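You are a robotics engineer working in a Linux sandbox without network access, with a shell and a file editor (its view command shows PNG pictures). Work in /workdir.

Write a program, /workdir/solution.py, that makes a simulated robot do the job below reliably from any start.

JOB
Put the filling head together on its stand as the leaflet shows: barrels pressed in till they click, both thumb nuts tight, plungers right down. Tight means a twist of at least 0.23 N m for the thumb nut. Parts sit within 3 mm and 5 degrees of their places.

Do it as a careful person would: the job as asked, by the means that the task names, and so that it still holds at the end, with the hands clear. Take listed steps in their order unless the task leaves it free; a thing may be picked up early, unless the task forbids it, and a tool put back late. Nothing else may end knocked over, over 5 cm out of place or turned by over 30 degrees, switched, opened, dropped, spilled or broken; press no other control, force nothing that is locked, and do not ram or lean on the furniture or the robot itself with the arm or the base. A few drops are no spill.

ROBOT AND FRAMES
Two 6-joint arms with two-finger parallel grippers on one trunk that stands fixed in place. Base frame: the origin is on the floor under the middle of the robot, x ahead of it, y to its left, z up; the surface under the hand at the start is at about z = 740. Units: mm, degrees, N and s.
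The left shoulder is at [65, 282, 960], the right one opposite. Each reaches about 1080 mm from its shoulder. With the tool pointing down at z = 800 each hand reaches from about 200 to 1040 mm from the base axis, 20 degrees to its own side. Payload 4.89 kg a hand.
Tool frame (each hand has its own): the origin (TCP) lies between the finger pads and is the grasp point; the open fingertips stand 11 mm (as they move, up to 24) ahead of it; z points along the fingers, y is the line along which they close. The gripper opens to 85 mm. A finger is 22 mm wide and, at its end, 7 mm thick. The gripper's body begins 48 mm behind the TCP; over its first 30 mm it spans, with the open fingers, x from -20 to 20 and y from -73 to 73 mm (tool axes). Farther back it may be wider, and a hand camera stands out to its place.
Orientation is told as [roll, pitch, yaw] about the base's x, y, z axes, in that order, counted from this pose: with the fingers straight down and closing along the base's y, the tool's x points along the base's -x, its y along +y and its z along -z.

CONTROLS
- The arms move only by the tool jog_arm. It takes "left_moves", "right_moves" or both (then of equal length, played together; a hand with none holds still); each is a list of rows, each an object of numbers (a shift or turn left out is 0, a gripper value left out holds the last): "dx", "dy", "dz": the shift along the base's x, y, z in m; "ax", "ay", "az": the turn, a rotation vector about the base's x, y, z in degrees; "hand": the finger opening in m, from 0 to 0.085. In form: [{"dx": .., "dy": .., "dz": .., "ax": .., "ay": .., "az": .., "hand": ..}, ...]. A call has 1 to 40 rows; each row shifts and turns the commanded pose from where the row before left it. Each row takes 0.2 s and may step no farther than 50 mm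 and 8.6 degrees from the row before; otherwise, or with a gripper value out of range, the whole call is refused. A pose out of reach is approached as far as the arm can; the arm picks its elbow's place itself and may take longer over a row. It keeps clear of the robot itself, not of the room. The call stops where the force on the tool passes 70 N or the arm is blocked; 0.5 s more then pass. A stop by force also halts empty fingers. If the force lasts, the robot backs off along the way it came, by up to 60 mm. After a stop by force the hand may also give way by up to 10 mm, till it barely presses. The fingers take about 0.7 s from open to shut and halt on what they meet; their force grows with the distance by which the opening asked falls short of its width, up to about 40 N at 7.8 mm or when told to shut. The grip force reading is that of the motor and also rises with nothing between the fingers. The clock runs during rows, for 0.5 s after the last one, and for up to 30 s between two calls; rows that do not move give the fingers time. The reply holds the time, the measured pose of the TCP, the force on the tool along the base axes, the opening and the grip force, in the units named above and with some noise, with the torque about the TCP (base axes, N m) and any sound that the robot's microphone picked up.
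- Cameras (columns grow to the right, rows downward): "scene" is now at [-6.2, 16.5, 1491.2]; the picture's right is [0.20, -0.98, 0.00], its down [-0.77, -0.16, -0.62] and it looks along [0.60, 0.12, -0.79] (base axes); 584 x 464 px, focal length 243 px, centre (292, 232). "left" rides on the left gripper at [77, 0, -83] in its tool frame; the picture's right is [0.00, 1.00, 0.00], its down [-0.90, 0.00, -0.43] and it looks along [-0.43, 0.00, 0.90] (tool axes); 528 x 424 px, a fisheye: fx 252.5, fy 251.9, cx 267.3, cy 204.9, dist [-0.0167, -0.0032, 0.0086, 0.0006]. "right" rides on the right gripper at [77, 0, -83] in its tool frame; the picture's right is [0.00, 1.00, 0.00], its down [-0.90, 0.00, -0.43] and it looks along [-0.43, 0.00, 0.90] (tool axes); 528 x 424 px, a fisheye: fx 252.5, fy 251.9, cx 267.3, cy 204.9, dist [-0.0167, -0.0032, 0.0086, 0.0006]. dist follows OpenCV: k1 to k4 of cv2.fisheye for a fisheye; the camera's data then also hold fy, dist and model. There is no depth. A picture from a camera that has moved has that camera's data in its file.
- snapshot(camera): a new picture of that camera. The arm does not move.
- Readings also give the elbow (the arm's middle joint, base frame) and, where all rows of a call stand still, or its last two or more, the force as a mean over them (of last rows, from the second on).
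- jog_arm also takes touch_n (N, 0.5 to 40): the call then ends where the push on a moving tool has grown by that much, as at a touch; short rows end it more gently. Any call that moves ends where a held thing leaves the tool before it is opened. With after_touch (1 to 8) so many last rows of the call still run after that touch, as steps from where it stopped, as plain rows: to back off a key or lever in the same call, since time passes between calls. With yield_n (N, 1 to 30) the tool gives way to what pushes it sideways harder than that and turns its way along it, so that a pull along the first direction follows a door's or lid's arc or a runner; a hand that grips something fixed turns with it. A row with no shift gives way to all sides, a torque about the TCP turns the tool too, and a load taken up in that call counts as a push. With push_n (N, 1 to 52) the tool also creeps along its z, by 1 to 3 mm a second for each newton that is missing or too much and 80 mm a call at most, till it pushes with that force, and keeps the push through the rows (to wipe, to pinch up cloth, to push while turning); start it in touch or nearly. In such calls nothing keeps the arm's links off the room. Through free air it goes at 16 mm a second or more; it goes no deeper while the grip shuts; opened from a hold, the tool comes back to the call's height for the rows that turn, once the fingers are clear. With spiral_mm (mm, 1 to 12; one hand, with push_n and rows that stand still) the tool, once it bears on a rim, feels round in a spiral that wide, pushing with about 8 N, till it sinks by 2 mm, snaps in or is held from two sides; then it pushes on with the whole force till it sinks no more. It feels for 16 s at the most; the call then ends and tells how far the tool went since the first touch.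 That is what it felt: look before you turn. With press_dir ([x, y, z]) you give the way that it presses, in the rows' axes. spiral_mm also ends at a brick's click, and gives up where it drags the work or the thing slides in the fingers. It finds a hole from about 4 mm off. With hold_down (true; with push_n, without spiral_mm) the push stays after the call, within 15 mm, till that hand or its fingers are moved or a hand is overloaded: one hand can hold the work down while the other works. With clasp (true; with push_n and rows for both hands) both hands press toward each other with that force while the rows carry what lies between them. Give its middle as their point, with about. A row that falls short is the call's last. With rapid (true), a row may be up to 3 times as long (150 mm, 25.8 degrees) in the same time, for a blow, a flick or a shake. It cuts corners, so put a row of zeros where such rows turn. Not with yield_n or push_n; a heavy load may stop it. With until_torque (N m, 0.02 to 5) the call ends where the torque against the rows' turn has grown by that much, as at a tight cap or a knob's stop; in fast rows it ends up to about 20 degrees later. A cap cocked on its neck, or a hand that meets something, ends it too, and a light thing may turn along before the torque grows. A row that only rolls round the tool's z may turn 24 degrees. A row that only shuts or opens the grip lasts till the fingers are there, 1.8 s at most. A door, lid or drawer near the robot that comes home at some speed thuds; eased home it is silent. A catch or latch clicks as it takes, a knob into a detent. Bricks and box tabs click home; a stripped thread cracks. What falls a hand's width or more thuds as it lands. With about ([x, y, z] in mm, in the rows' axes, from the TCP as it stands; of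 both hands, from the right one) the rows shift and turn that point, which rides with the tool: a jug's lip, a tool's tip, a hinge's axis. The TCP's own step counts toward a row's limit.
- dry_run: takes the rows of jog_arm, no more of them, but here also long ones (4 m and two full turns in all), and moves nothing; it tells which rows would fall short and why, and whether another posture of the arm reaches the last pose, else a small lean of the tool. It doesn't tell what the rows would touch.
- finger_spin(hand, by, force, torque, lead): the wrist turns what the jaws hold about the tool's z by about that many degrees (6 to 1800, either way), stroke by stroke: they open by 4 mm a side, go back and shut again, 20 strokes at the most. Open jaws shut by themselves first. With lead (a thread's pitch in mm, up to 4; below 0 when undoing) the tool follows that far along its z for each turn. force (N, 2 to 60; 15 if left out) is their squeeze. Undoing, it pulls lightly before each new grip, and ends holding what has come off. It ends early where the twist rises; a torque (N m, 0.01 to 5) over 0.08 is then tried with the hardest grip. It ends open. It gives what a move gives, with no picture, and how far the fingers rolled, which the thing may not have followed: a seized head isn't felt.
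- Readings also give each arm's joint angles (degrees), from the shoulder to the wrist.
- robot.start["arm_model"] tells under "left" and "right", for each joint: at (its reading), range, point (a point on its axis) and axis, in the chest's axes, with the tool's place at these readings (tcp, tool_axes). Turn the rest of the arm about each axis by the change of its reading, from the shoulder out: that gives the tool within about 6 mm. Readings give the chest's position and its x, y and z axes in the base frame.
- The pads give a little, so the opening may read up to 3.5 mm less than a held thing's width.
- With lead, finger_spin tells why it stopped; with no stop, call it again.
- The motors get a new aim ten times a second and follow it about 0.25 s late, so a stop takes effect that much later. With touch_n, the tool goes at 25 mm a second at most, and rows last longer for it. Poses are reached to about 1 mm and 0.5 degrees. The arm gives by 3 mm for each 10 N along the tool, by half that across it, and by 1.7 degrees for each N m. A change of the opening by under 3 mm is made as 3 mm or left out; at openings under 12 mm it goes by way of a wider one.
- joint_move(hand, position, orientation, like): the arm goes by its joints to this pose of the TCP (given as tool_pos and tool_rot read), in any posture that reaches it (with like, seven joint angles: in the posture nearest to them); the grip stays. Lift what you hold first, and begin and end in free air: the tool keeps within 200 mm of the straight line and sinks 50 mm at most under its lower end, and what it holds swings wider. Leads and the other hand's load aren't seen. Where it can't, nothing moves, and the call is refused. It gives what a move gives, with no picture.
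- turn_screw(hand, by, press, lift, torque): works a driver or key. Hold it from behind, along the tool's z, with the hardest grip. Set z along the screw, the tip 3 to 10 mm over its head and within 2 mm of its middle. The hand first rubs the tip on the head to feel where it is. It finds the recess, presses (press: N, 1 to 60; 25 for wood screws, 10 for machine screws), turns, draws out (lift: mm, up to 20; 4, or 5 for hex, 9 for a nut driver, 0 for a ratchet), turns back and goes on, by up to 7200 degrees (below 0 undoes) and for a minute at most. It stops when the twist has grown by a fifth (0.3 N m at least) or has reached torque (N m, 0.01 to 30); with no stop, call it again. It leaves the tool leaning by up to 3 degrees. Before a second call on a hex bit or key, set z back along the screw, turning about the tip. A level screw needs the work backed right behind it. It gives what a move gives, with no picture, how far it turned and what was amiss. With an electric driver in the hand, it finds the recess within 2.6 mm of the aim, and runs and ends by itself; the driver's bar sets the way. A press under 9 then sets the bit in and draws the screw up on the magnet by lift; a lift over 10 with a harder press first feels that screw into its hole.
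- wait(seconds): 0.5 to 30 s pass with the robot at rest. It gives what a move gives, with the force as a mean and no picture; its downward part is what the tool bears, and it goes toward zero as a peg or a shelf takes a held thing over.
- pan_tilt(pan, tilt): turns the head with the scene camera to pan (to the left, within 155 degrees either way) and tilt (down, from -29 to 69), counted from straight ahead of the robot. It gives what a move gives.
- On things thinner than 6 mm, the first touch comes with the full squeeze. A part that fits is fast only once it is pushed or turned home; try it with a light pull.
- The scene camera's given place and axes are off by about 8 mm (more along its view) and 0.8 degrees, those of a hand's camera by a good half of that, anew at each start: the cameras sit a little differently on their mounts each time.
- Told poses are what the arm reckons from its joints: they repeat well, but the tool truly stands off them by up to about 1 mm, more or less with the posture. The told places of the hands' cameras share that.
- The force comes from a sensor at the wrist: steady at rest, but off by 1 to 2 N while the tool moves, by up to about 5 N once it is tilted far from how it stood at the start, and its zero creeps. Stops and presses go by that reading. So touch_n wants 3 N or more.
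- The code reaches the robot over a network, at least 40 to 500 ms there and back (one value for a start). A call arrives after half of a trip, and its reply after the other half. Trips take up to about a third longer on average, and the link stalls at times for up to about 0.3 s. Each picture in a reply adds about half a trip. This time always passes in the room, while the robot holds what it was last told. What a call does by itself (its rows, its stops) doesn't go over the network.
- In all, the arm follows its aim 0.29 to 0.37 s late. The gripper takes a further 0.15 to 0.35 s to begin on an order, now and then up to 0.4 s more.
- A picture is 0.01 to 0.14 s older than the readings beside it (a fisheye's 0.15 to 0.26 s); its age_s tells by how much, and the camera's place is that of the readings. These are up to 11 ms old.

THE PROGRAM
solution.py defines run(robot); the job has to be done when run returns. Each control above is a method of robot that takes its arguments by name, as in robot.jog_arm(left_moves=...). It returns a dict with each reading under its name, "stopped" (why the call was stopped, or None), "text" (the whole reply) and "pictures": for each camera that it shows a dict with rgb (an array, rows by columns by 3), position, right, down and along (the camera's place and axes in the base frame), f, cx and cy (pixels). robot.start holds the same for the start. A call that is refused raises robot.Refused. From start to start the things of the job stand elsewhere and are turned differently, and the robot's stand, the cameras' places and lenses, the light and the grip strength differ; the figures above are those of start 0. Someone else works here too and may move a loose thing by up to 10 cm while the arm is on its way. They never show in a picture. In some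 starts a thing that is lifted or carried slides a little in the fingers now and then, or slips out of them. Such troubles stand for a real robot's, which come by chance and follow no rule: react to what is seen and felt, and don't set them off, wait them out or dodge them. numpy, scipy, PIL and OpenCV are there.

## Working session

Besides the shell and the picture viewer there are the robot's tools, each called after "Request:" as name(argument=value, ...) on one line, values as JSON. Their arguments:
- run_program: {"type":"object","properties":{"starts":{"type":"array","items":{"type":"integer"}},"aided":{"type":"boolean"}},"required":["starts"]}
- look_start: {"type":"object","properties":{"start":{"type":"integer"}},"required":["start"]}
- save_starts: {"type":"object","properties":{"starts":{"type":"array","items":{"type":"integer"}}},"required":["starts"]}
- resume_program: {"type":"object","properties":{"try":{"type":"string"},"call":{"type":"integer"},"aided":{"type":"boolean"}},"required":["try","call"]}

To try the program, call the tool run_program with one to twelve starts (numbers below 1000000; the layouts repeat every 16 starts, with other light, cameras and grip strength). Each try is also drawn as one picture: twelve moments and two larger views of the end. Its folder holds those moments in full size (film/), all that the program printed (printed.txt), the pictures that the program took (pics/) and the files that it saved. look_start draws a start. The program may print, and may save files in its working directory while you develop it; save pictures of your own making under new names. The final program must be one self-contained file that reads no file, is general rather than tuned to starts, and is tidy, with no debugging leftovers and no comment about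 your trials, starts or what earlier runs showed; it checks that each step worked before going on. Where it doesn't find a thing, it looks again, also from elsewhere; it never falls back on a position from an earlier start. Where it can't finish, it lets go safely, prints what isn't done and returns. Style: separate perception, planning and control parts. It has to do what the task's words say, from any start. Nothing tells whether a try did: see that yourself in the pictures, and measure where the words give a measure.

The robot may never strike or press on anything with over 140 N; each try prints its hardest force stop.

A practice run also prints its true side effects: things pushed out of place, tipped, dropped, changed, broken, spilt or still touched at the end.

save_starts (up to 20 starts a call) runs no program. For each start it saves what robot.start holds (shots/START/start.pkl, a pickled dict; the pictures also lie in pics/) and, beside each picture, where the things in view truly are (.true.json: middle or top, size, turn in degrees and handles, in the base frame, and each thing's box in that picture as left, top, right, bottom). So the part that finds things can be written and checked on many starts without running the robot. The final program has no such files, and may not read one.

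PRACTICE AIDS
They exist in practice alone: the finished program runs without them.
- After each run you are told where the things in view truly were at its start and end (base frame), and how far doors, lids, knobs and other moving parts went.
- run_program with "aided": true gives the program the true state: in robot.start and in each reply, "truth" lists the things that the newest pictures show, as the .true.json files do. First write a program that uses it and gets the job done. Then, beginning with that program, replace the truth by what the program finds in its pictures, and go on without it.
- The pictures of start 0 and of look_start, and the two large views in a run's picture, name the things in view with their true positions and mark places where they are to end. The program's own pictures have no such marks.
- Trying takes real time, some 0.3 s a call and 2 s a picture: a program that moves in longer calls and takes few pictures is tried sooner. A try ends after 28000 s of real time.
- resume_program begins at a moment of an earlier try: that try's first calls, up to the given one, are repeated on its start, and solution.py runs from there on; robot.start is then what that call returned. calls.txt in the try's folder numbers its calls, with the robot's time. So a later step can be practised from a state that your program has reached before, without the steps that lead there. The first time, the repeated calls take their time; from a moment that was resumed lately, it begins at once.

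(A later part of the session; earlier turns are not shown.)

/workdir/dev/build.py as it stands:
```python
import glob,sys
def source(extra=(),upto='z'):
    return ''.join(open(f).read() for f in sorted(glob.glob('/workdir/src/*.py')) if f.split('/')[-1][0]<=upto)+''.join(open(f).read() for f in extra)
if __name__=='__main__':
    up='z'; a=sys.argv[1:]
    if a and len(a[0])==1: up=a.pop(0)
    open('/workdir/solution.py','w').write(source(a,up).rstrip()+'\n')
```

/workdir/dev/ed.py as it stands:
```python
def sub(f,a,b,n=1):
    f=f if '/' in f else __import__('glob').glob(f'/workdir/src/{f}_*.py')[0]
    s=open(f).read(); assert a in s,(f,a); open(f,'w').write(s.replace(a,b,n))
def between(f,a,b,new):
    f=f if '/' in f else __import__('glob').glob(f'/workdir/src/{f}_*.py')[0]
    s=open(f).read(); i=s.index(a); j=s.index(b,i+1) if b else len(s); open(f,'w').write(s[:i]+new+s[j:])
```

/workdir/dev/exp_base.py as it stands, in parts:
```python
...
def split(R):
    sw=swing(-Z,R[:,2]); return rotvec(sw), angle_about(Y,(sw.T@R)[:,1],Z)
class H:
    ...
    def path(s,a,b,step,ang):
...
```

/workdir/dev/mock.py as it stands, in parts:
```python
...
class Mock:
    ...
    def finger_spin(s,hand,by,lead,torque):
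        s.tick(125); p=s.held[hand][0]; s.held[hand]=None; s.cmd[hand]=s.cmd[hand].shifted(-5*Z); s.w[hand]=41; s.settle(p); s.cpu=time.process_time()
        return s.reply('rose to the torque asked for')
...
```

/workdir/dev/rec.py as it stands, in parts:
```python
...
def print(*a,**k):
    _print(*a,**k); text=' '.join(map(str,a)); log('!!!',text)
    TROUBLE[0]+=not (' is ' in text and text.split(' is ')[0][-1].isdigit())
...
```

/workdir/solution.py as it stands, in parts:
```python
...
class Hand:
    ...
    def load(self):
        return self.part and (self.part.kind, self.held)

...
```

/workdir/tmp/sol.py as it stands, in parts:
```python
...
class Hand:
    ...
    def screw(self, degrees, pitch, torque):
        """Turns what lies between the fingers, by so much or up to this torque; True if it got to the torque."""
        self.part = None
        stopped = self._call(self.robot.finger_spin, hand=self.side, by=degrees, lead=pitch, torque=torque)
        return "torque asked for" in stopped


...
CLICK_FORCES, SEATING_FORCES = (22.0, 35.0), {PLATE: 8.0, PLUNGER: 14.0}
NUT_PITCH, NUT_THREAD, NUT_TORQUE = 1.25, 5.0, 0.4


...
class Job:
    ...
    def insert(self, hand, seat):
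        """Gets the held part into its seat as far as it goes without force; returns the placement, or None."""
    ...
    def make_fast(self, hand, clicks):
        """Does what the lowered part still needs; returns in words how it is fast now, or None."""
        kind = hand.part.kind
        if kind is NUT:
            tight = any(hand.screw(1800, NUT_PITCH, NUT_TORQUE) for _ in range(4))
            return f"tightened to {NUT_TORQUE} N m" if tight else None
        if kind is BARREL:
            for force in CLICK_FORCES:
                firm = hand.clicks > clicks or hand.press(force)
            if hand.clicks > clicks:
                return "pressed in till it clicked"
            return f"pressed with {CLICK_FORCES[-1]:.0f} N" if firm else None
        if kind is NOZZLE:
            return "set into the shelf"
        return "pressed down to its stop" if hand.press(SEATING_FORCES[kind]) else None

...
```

```bash
cd /workdir; D=runs/021_start2010; awk '$1>=138 && $1<=160 {printf "%s:%s:%s  ", $1,$2,$4} END{print ""}' $D/calls.txt; python3 - <<'EOF'
import glob,json,re,cv2,numpy as np
ims=[]
for f in sorted(glob.glob('/workdir/runs/021_start2010/pics/*.json')):
    n=int(f.split('/')[-1][:3])
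    if 170<n<240:
        c=json.load(open(f)); R=np.array([c['right'],c['down'],c['along']]); q=R@(np.array([724,-79,896])-c['position'])
        K=np.array([[c['f'],0,c['cx']],[0,c['fy'],c['cy']],[0,0,1]])
        u,v=cv2.fisheye.projectPoints(q.reshape(1,1,3),np.zeros(3),np.zeros(3),K,np.array(c['dist']))[0].ravel()
        im=cv2.imread(f[:-5]+'.png'); im=cv2.copyMakeBorder(im,200,200,200,200,0); u=int(np.clip(u,-100,620))+200; v=int(np.clip(v,-100,520))+200
        im=cv2.resize(im[v-65:v+65,u-65:u+65],None,fx=2.4,fy=2.4,interpolation=cv2.INTER_CUBIC)
        cv2.putText(im,f.split('/')[-1][:-5],(5,20),0,0.7,(0,255,255),2); ims.append(im)
while len(ims)%5: ims.append(ims[0]*0)
cv2.imwrite('/workdir/tmp/nut2010.png',np.vstack([np.hstack(ims[i:i+5]) for i in range(0,len(ims),5)]))
EOF
grep -n "def _call" -A22 solution.py; for d in runs/021_* runs/020_* runs/019_*; do echo -n "$d: "; awk '$4=="finger_spin"{printf "%d ", $2-p} {p=$2} END{print ""}' $d/calls.txt; done
```

```text
138:421.4:jog_arm  139:424.6:jog_arm  140:429.9:jog_arm  141:434.8:jog_arm  142:435.0:snapshot  143:440.6:jog_arm  144:440.8:snapshot  145:446.2:jog_arm  146:512.1:finger_spin  147:574.6:finger_spin  148:640.8:finger_spin  149:701.7:finger_spin  150:703.4:jog_arm  151:706.6:jog_arm  152:706.8:snapshot  153:712.0:jog_arm  154:712.2:snapshot  155:713.6:snapshot  156:714.0:snapshot  157:723.4:jog_arm  158:725.6:jog_arm  159:725.8:snapshot  160:736.0:jog_arm  
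2014:    def _call(self, control, **arguments):
2015-        """Runs one control and takes in its readings; returns why it stopped early, if it did."""
2016-        try:
2017-            reply = control(**arguments)
2018-        except self.robot.Refused as refusal:
2019-            raise Mishap(f"the {self.side} arm refused a move: {refusal}") from None
2020-        self.readings.update(reply)
2021-        self.clicks += any(line.startswith("heard") and ("snap" in line or "click" in line)
2022-                           for line in reply["text"].splitlines())
2023-        stopped = reply["stopped"] or ""
2024-        if self.part:
2025-            self.part.pose = self.pose * self.held
2026-            if self.opening < 1.5 or "left the tool" in stopped and self.opening < self.width - 1:
2027-                raise Dropped(f"the {self.part.kind.name} slipped out of the {self.side} hand")
2028-            if self.opening < self.width - 4:
2029-                self.width = self.opening
2030-                raise Mishap(f"the {self.part.kind.name} has turned in the {self.side} hand")
2031-        return stopped
2032-
2033-    def jog(self, rows, **options):
2034-        for first in range(0, len(rows), 40):
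2035-            stopped = self._call(self.robot.jog_arm, **{f"{self.side}_moves": rows[first:first + 40]}, **options)
2036-            if stopped:
runs/021_start2000: 67 47 67 51 
runs/021_start2001: 64 57 65 59 26 
runs/021_start2002: 65 48 64 46 
runs/021_start2003: 65 46 66 47 
runs/021_start2004: 66 46 64 46 
runs/021_start2005: 66 84 58 66 75 
runs/021_start2006: 65 47 64 47 
runs/021_start2007: 65 72 65 58 
runs/021_start2008: 65 47 64 47 
runs/021_start2009: 65 48 66 48 
runs/021_start2010: 65 62 66 60 80 60 66 62 61 66 60 
runs/021_start2015: 66 47 65 48 
runs/020_start1020: 66 62 78 65 59 
runs/020_start1021: 67 48 68 50 
runs/020_start1022: 69 60 66 75 
runs/020_start1023: 65 71 65 73 
runs/019_start1008: 64 59 65 77 
runs/019_start1009: 66 71 59 66 63 72 
runs/019_start1010: 69 48 66 48 
runs/019_start1011: 65 46 64 46 
runs/019_start1012: 67 48 67 48 
runs/019_start1013: 66 60 13 64 48 
runs/019_start1014: 68 48 68 48 
runs/019_start1015: 66 47 66 48 
runs/019_start1016: 64 46 65 56 
runs/019_start1017: 68 48 68 49 
runs/019_start1018: 64 46 64 47 
runs/019_start1019: 65 62 56 66 60 12 
```

View /workdir/tmp/nut2010.png

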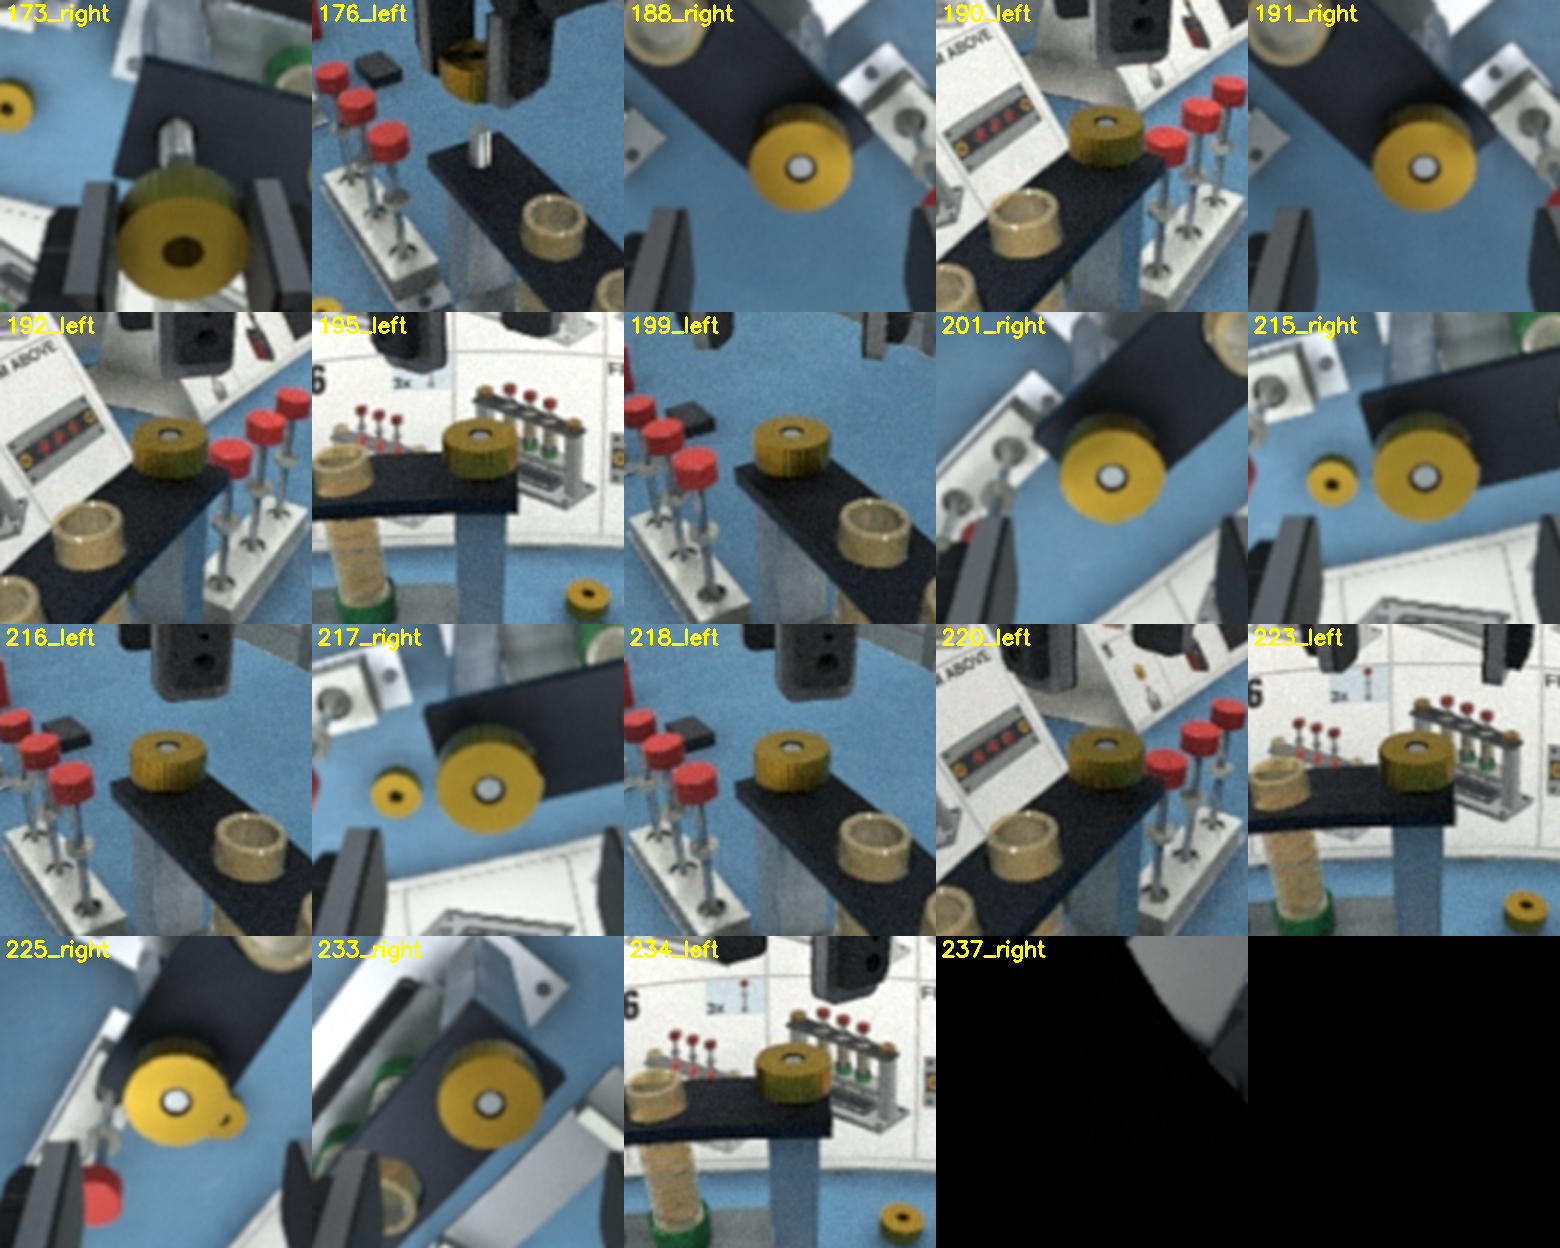

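```bash
cd /workdir; cp solution.py tmp/final_v2.py; rm -rf tmp/src_v2; cp -r src tmp/src_v2
cat > solution.py <<'EOF'
def run(robot):
    for torque in (0.4, 0.4, 0.4, 0.3, 0.3):
        r = robot.finger_spin(hand="right", by=1800, lead=1.25, torque=torque)
        print("ASK", torque, "clock", r["clock"], "stopped:", r["stopped"], r["right_tool_pos"], r["right_tool_rot"])
        print("   ", [l for l in r["text"].splitlines() if not l.startswith(("left", "right_joint", "right_elbow", "chest", "head", "clock", "right_tool"))])
    print(sorted(r))
EOF
```

```text
(no output)
```

Request:
resume_program(try="021_start2010", call=145)

```text
start 2010: the program ran to its end; ended at 670 s after 5 calls; force stops 0; side effects: none; picture: runs/022_start2010/film.png
truly, at the start (base frame, mm): filling nozzle middle [526.0, 153.0, 754.0], turned 156.0 degrees; dosing plunger middle [734.0, -156.0, 803.0], turned -90.0 degrees; filling nozzle middle [674.0, 9.0, 754.0], turned 51.0 degrees; dosing plunger middle [734.0, -200.0, 803.0], turned -90.0 degrees; filling nozzle middle [596.0, 365.0, 754.0], turned 95.0 degrees; dosing plunger middle [734.0, -244.0, 803.0], turned -90.0 degrees; guide plate middle [604.0, 15.0, 760.0], turned -90.0 degrees; dosing barrel middle [842.0, 331.0, 751.0], turned -69.0 degrees; dosing barrel middle [829.0, 244.0, 751.0], turned -69.0 degrees; dosing barrel middle [802.0, 163.0, 751.0], turned 156.0 degrees; thumb nut middle [797.0, -145.0, 748.0], turned 108.0 degrees; thumb nut middle [545.0, -207.0, 748.0], turned -134.0 degrees; battery cell middle [729.0, -398.0, 778.0], turned -90.0 degrees; cell cover middle [639.0, -420.0, 748.0], turned -90.0 degrees
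truly, at the end (base frame, mm): filling nozzle middle [724.0, 15.0, 801.0], turned 165.0 degrees; dosing plunger middle [734.0, -156.0, 803.0], turned -90.0 degrees; filling nozzle middle [724.0, 57.0, 801.0], turned 157.0 degrees; dosing plunger middle [734.0, -200.0, 803.0], turned -90.0 degrees; filling nozzle middle [724.0, -27.0, 801.0], turned 153.0 degrees; dosing plunger middle [734.0, -244.0, 803.0], turned -90.0 degrees; guide plate middle [724.0, 15.0, 884.0], turned -90.0 degrees; dosing barrel middle [724.0, -27.0, 858.0], turned -161.0 degrees; dosing barrel middle [724.0, 57.0, 858.0], turned 176.0 degrees; dosing barrel middle [724.0, 15.0, 858.0], turned 168.0 degrees; thumb nut middle [797.0, -145.0, 748.0], turned 108.0 degrees; thumb nut middle [724.0, -79.0, 896.0], turned -56.0 degrees; leaflet middle [957.0, -62.0, 873.0], turned -90.0 degrees; battery cell middle [729.0, -398.0, 778.0], turned -90.0 degrees; battery cell middle [729.0, -442.0, 778.0], turned -90.0 degrees; cell cover middle [639.0, -420.0, 748.0], turned -90.0 degrees
ASK 0.4 clock 513.0 stopped: None [723.4, -79.0, 919.3] [0.0, -0.1, -134.5]
    ['right_ft_force: [0.4, -0.9, 0.0]', 'right_mean force: [0.27, -0.58, 0.13]', 'right_torque: [0.12, 0.07, -0.01]', 'right_width: 41.5', 'right_finger_force: 0.0', 'fingers rolled: 1050.0', 'strokes: 7']
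ASK 0.4 clock 573.4 stopped: the twist at the wrist rose to the torque asked for [724.2, -78.7, 917.6] [-0.1, 0.1, -23.6]
    ['right_ft_force: [-0.5, -0.8, -0.6]', 'right_mean force: [-0.16, -1.0, -0.71]', 'right_torque: [0.1, -0.09, 0.0]', 'right_width: 41.2', 'right_finger_force: 0.1', 'fingers rolled: 478.0', 'strokes: 6', 'stopped: the twist at the wrist rose to the torque asked for']
ASK 0.4 clock 644.1 stopped: None [723.1, -78.0, 917.0] [0.0, 0.6, -40.0]
    ['right_ft_force: [-0.4, -1.2, -0.4]', 'right_mean force: [-0.7, -1.09, -0.23]', 'right_torque: [0.16, -0.06, -0.01]', 'right_width: 42.3', 'right_finger_force: 0.1', 'fingers rolled: 738.0', 'strokes: 7']
ASK 0.3 clock 657.1 stopped: the twist at the wrist rose to the torque asked for [723.1, -78.0, 917.0] [0.0, 0.6, -42.3]
    ['right_ft_force: [-0.3, -1.1, -0.3]', 'right_mean force: [-0.44, -0.93, 0.01]', 'right_torque: [0.16, -0.05, -0.01]', 'right_width: 41.5', 'right_finger_force: 0.0', 'fingers rolled: 0.0', 'strokes: 2', 'stopped: the twist at the wrist rose to the torque asked for']
ASK 0.3 clock 669.7 stopped: the twist at the wrist rose to the torque asked for [723.0, -77.9, 917.0] [0.0, 0.6, -43.1]
    ['right_ft_force: [-0.8, -0.6, 0.0]', 'right_mean force: [-0.84, -0.57, -0.06]', 'right_torque: [0.07, -0.12, -0.02]', 'right_width: 41.5', 'right_finger_force: 0.0', 'fingers rolled: 0.0', 'strokes: 2', 'stopped: the twist at the wrist rose to the torque asked for']
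['chest axes', 'chest position', 'clock', 'fingers rolled', 'head pan, tilt', 'left_elbow', 'left_finger_force', 'left_ft_force', 'left_joint angles', 'left_mean force', 'left_tool_pos', 'left_tool_rot', 'left_torque', 'left_width', 'pictures', 'right_elbow', 'right_finger_force', 'right_ft_force', 'right_joint angles', 'right_mean force', 'right_tool_pos', 'right_tool_rot', 'right_torque', 'right_width', 'stopped', 'strokes', 'text']
```

```bash
cd /workdir; cp tmp/final_v2.py solution.py
```

```text
(no output)
```

```bash
cd /workdir; python3 - <<'EOF'
import sys; sys.path.insert(0,'dev')
from ed import *
sub('o','''NUT_PITCH, NUT_THREAD, NUT_TORQUE = 1.25, 5.0, 0.4
''','''NUT_PITCH, NUT_THREAD = 1.25, 5.0
# Twists asked for in turn, all well over the 0.23 N m that count as tight: a weak grip slips before the higher ones.
NUT_TORQUES = (0.4, 0.4, 0.33, 0.29)
''')
sub('o','''            tight = any(hand.screw(1800, NUT_PITCH, NUT_TORQUE) for _ in range(4))
            return f"tightened to {NUT_TORQUE} N m" if tight else None
''','''            reached = next((torque for torque in NUT_TORQUES if hand.screw(1800, NUT_PITCH, torque)), None)
            return f"tightened to {reached} N m" if reached else None
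''')
EOF
python3 dev/build.py; diff tmp/final_v2.py solution.py; grep -n "NUT_TORQUE" solution.py; awk 'length>120' solution.py | wc -l; python3 -m py_compile solution.py && echo compiled
cp solution.py tmp/final_v3.py; rm -rf tmp/src_v3; cp -r src tmp/src_v3
OMP_NUM_THREADS=1 python3 dev/mock.py plain 10
```

```text
2105c2105,2107
< NUT_PITCH, NUT_THREAD, NUT_TORQUE = 1.25, 5.0, 0.4
---
> NUT_PITCH, NUT_THREAD = 1.25, 5.0
> # Twists asked for in turn, all well over the 0.23 N m that count as tight: a weak grip slips before the higher ones.
> NUT_TORQUES = (0.4, 0.4, 0.33, 0.29)
2387,2388c2389,2390
<             tight = any(hand.screw(1800, NUT_PITCH, NUT_TORQUE) for _ in range(4))
<             return f"tightened to {NUT_TORQUE} N m" if tight else None
---
>             reached = next((torque for torque in NUT_TORQUES if hand.screw(1800, NUT_PITCH, torque)), None)
>             return f"tightened to {reached} N m" if reached else None
2107:NUT_TORQUES = (0.4, 0.4, 0.33, 0.29)
2389:            reached = next((torque for torque in NUT_TORQUES if hand.screw(1800, NUT_PITCH, torque)), None)
0
compiled
10: ok t857 calls212 snaps74 lay0 single0/12 slowest3 real35   
```

Request:
run_program(starts=[2010,1009,1019])

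```text
start 2010: the program ran to its end; ended at 961 s after 218 calls; force stops 0; side effects: none; picture: runs/023_start2010/film.png
truly, at the start (base frame, mm): filling nozzle middle [526.0, 153.0, 754.0], turned 156.0 degrees; dosing plunger middle [734.0, -156.0, 803.0], turned -90.0 degrees; filling nozzle middle [674.0, 9.0, 754.0], turned 51.0 degrees; dosing plunger middle [734.0, -200.0, 803.0], turned -90.0 degrees; filling nozzle middle [596.0, 365.0, 754.0], turned 95.0 degrees; dosing plunger middle [734.0, -244.0, 803.0], turned -90.0 degrees; guide plate middle [604.0, 15.0, 760.0], turned -90.0 degrees; dosing barrel middle [842.0, 331.0, 751.0], turned -69.0 degrees; dosing barrel middle [829.0, 244.0, 751.0], turned -69.0 degrees; dosing barrel middle [802.0, 163.0, 751.0], turned 156.0 degrees; thumb nut middle [797.0, -145.0, 748.0], turned 108.0 degrees; thumb nut middle [545.0, -207.0, 748.0], turned -134.0 degrees; battery cell middle [729.0, -398.0, 778.0], turned -90.0 degrees; cell cover middle [639.0, -420.0, 748.0], turned -90.0 degrees
truly, at the end (base frame, mm): filling nozzle middle [724.0, 15.0, 801.0], turned 169.0 degrees; dosing plunger middle [723.0, 57.0, 875.0], turned 30.0 degrees; filling nozzle middle [724.0, 57.0, 801.0], turned 150.0 degrees; dosing plunger middle [723.0, -27.0, 875.0], turned 45.0 degrees; filling nozzle middle [724.0, -27.0, 801.0], turned 145.0 degrees; dosing plunger middle [723.0, 15.0, 875.0], turned 15.0 degrees; guide plate middle [724.0, 14.0, 884.0], turned -90.0 degrees; dosing barrel middle [724.0, -27.0, 858.0], turned -163.0 degrees; dosing barrel middle [724.0, 57.0, 858.0], turned -179.0 degrees; dosing barrel middle [724.0, 15.0, 858.0], turned 163.0 degrees; thumb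 nut middle [724.0, 109.0, 896.0], turned -132.0 degrees; thumb nut middle [724.0, -79.0, 896.0], turned -57.0 degrees
Nozzle 1 is set into the shelf.
Nozzle 2 is set into the shelf.
Nozzle 3 is set into the shelf.
Barrel 1 is pressed in till it clicked.
Barrel 2 is pressed in till it clicked.
Barrel 3 is pressed in till it clicked.
Guide plate 1 is pressed down to its stop.
Thumb nut 1 is tightened to 0.33 N m.
Thumb nut 2 is tightened to 0.33 N m.
Plunger 1 is pressed down to its stop.
Plunger 2 is pressed down to its stop.
Plunger 3 is pressed down to its stop.
The filling head is put together.

start 1009: the program ran to its end; ended at 1080 s after 254 calls; force stops 0; side effects: none; picture: runs/023_start1009/film.png
truly, at the start (base frame, mm): filling nozzle middle [717.0, 156.0, 754.0], turned -160.0 degrees; dosing plunger middle [634.0, -156.0, 803.0], turned -90.0 degrees; filling nozzle middle [622.0, 177.0, 751.0], turned 40.0 degrees; dosing plunger middle [634.0, -200.0, 803.0], turned -90.0 degrees; filling nozzle middle [432.0, 219.0, 754.0], turned 89.0 degrees; dosing plunger middle [634.0, -244.0, 803.0], turned -90.0 degrees; guide plate middle [504.0, 15.0, 760.0], turned -90.0 degrees; dosing barrel middle [680.0, 279.0, 752.0], turned -31.0 degrees; dosing barrel middle [689.0, 212.0, 751.0], turned 42.0 degrees; dosing barrel middle [717.0, 99.0, 751.0], turned 82.0 degrees; thumb nut middle [546.0, -165.0, 748.0], turned -55.0 degrees; thumb nut middle [426.0, -168.0, 748.0], turned 41.0 degrees; battery cell middle [629.0, -398.0, 778.0], turned -90.0 degrees; battery cell middle [629.0, -442.0, 778.0], turned -90.0 degrees; cell cover middle [539.0, -420.0, 748.0], turned -90.0 degrees; leaflet middle [877.0, -15.0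, 873.0], turned -91.0 degrees
truly, at the end (base frame, mm): filling nozzle middle [624.0, 57.0, 801.0], turned -129.0 degrees; dosing plunger middle [624.0, 57.0, 875.0], turned -135.0 degrees; filling nozzle middle [624.0, -27.0, 801.0], turned -151.0 degrees; dosing plunger middle [623.0, -27.0, 875.0], turned 30.0 degrees; filling nozzle middle [624.0, 15.0, 801.0], turned 174.0 degrees; dosing plunger middle [623.0, 15.0, 875.0], turned 16.0 degrees; guide plate middle [624.0, 15.0, 884.0], turned -90.0 degrees; dosing barrel middle [624.0, 15.0, 858.0], turned 179.0 degrees; dosing barrel middle [624.0, -27.0, 858.0], turned -154.0 degrees; dosing barrel middle [624.0, 57.0, 858.0], turned 153.0 degrees; thumb nut middle [624.0, 109.0, 896.0], turned 27.0 degrees; thumb nut middle [624.0, -79.0, 896.0], turned 121.0 degrees; cell cover middle [539.0, -420.0, 748.0], turned -90.0 degrees; vaporiser body middle [569.0, -590.0, 778.0], turned -90.0 degrees; battery cell middle [629.0, -442.0, 778.0], turned -90.0 degrees; battery cell middle [629.0, -398.0, 778.0], turned -90.0 degrees
Nozzle 1 is set into the shelf.
Nozzle 2 is set into the shelf.
Nozzle 3 is set into the shelf.
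Barrel 1 is pressed in till it clicked.
Barrel 2 is pressed in till it clicked.
Barrel 3 is pressed in till it clicked.
Guide plate 1 is pressed down to its stop.
Thumb nut 1 is tightened to 0.33 N m.
Thumb nut 2 is tightened to 0.4 N m.
Plunger 1 is pressed down to its stop.
Plunger 2 is pressed down to its stop.
Plunger 3 is pressed down to its stop.
The filling head is put together.

start 1019: the program ran to its end; ended at 1047 s after 247 calls; force stops 0; side effects: none; picture: runs/023_start1019/film.png
truly, at the start (base frame, mm): filling nozzle middle [786.0, 300.0, 754.0], turned 89.0 degrees; dosing plunger middle [684.0, -206.0, 803.0], turned -90.0 degrees; filling nozzle middle [473.0, 183.0, 754.0], turned 76.0 degrees; dosing plunger middle [684.0, -250.0, 803.0], turned -90.0 degrees; filling nozzle middle [630.0, -183.0, 750.0], turned -146.0 degrees; dosing plunger middle [684.0, -294.0, 803.0], turned -90.0 degrees; guide plate middle [554.0, -35.0, 760.0], turned -90.0 degrees; dosing barrel middle [632.0, 317.0, 751.0], turned -31.0 degrees; dosing barrel middle [768.0, 212.0, 751.0], turned -31.0 degrees; dosing barrel middle [730.0, 94.0, 753.0], turned 54.0 degrees; thumb nut middle [624.0, -224.0, 748.0], turned 163.0 degrees; thumb nut middle [513.0, -335.0, 748.0], turned 11.0 degrees; battery cell middle [679.0, -448.0, 778.0], turned -90.0 degrees; leaflet middle [897.0, -76.0, 873.0], turned -87.0 degrees; battery cell middle [679.0, -492.0, 778.0], turned -90.0 degrees; cell cover middle [589.0, -470.0, 748.0], turned -90.0 degrees
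truly, at the end (base frame, mm): filling nozzle middle [674.0, -77.0, 801.0], turned 116.0 degrees; dosing plunger middle [674.0, 7.0, 875.0], turned 46.0 degrees; filling nozzle middle [674.0, -35.0, 801.0], turned 162.0 degrees; dosing plunger middle [674.0, -77.0, 875.0], turned 44.0 degrees; filling nozzle middle [674.0, 7.0, 801.0], turned 52.0 degrees; dosing plunger middle [673.0, -35.0, 875.0], turned 15.0 degrees; guide plate middle [674.0, -35.0, 884.0], turned -90.0 degrees; dosing barrel middle [674.0, -35.0, 858.0], turned 166.0 degrees; dosing barrel middle [674.0, -77.0, 858.0], turned 2.0 degrees; dosing barrel middle [674.0, 7.0, 858.0], turned 165.0 degrees; thumb nut middle [674.0, 59.0, 896.0], turned -11.0 degrees; thumb nut middle [674.0, -129.0, 896.0], turned 92.0 degrees; cell cover middle [589.0, -470.0, 748.0], turned -90.0 degrees
Nozzle 1 is set into the shelf.
Nozzle 2 is set into the shelf.
Nozzle 3 is set into the shelf.
Barrel 1 is pressed in till it clicked.
The barrel isn't where it was; looking for it.
Barrel 2 is pressed in till it clicked.
Barrel 3 is pressed in till it clicked.
Guide plate 1 is pressed down to its stop.
Thumb nut 1 is tightened to 0.4 N m.
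Thumb nut 2 is tightened to 0.33 N m.
Plunger 1 is pressed down to its stop.
Plunger 2 is pressed down to its stop.
Plunger 3 is pressed down to its stop.
The filling head is put together.
```

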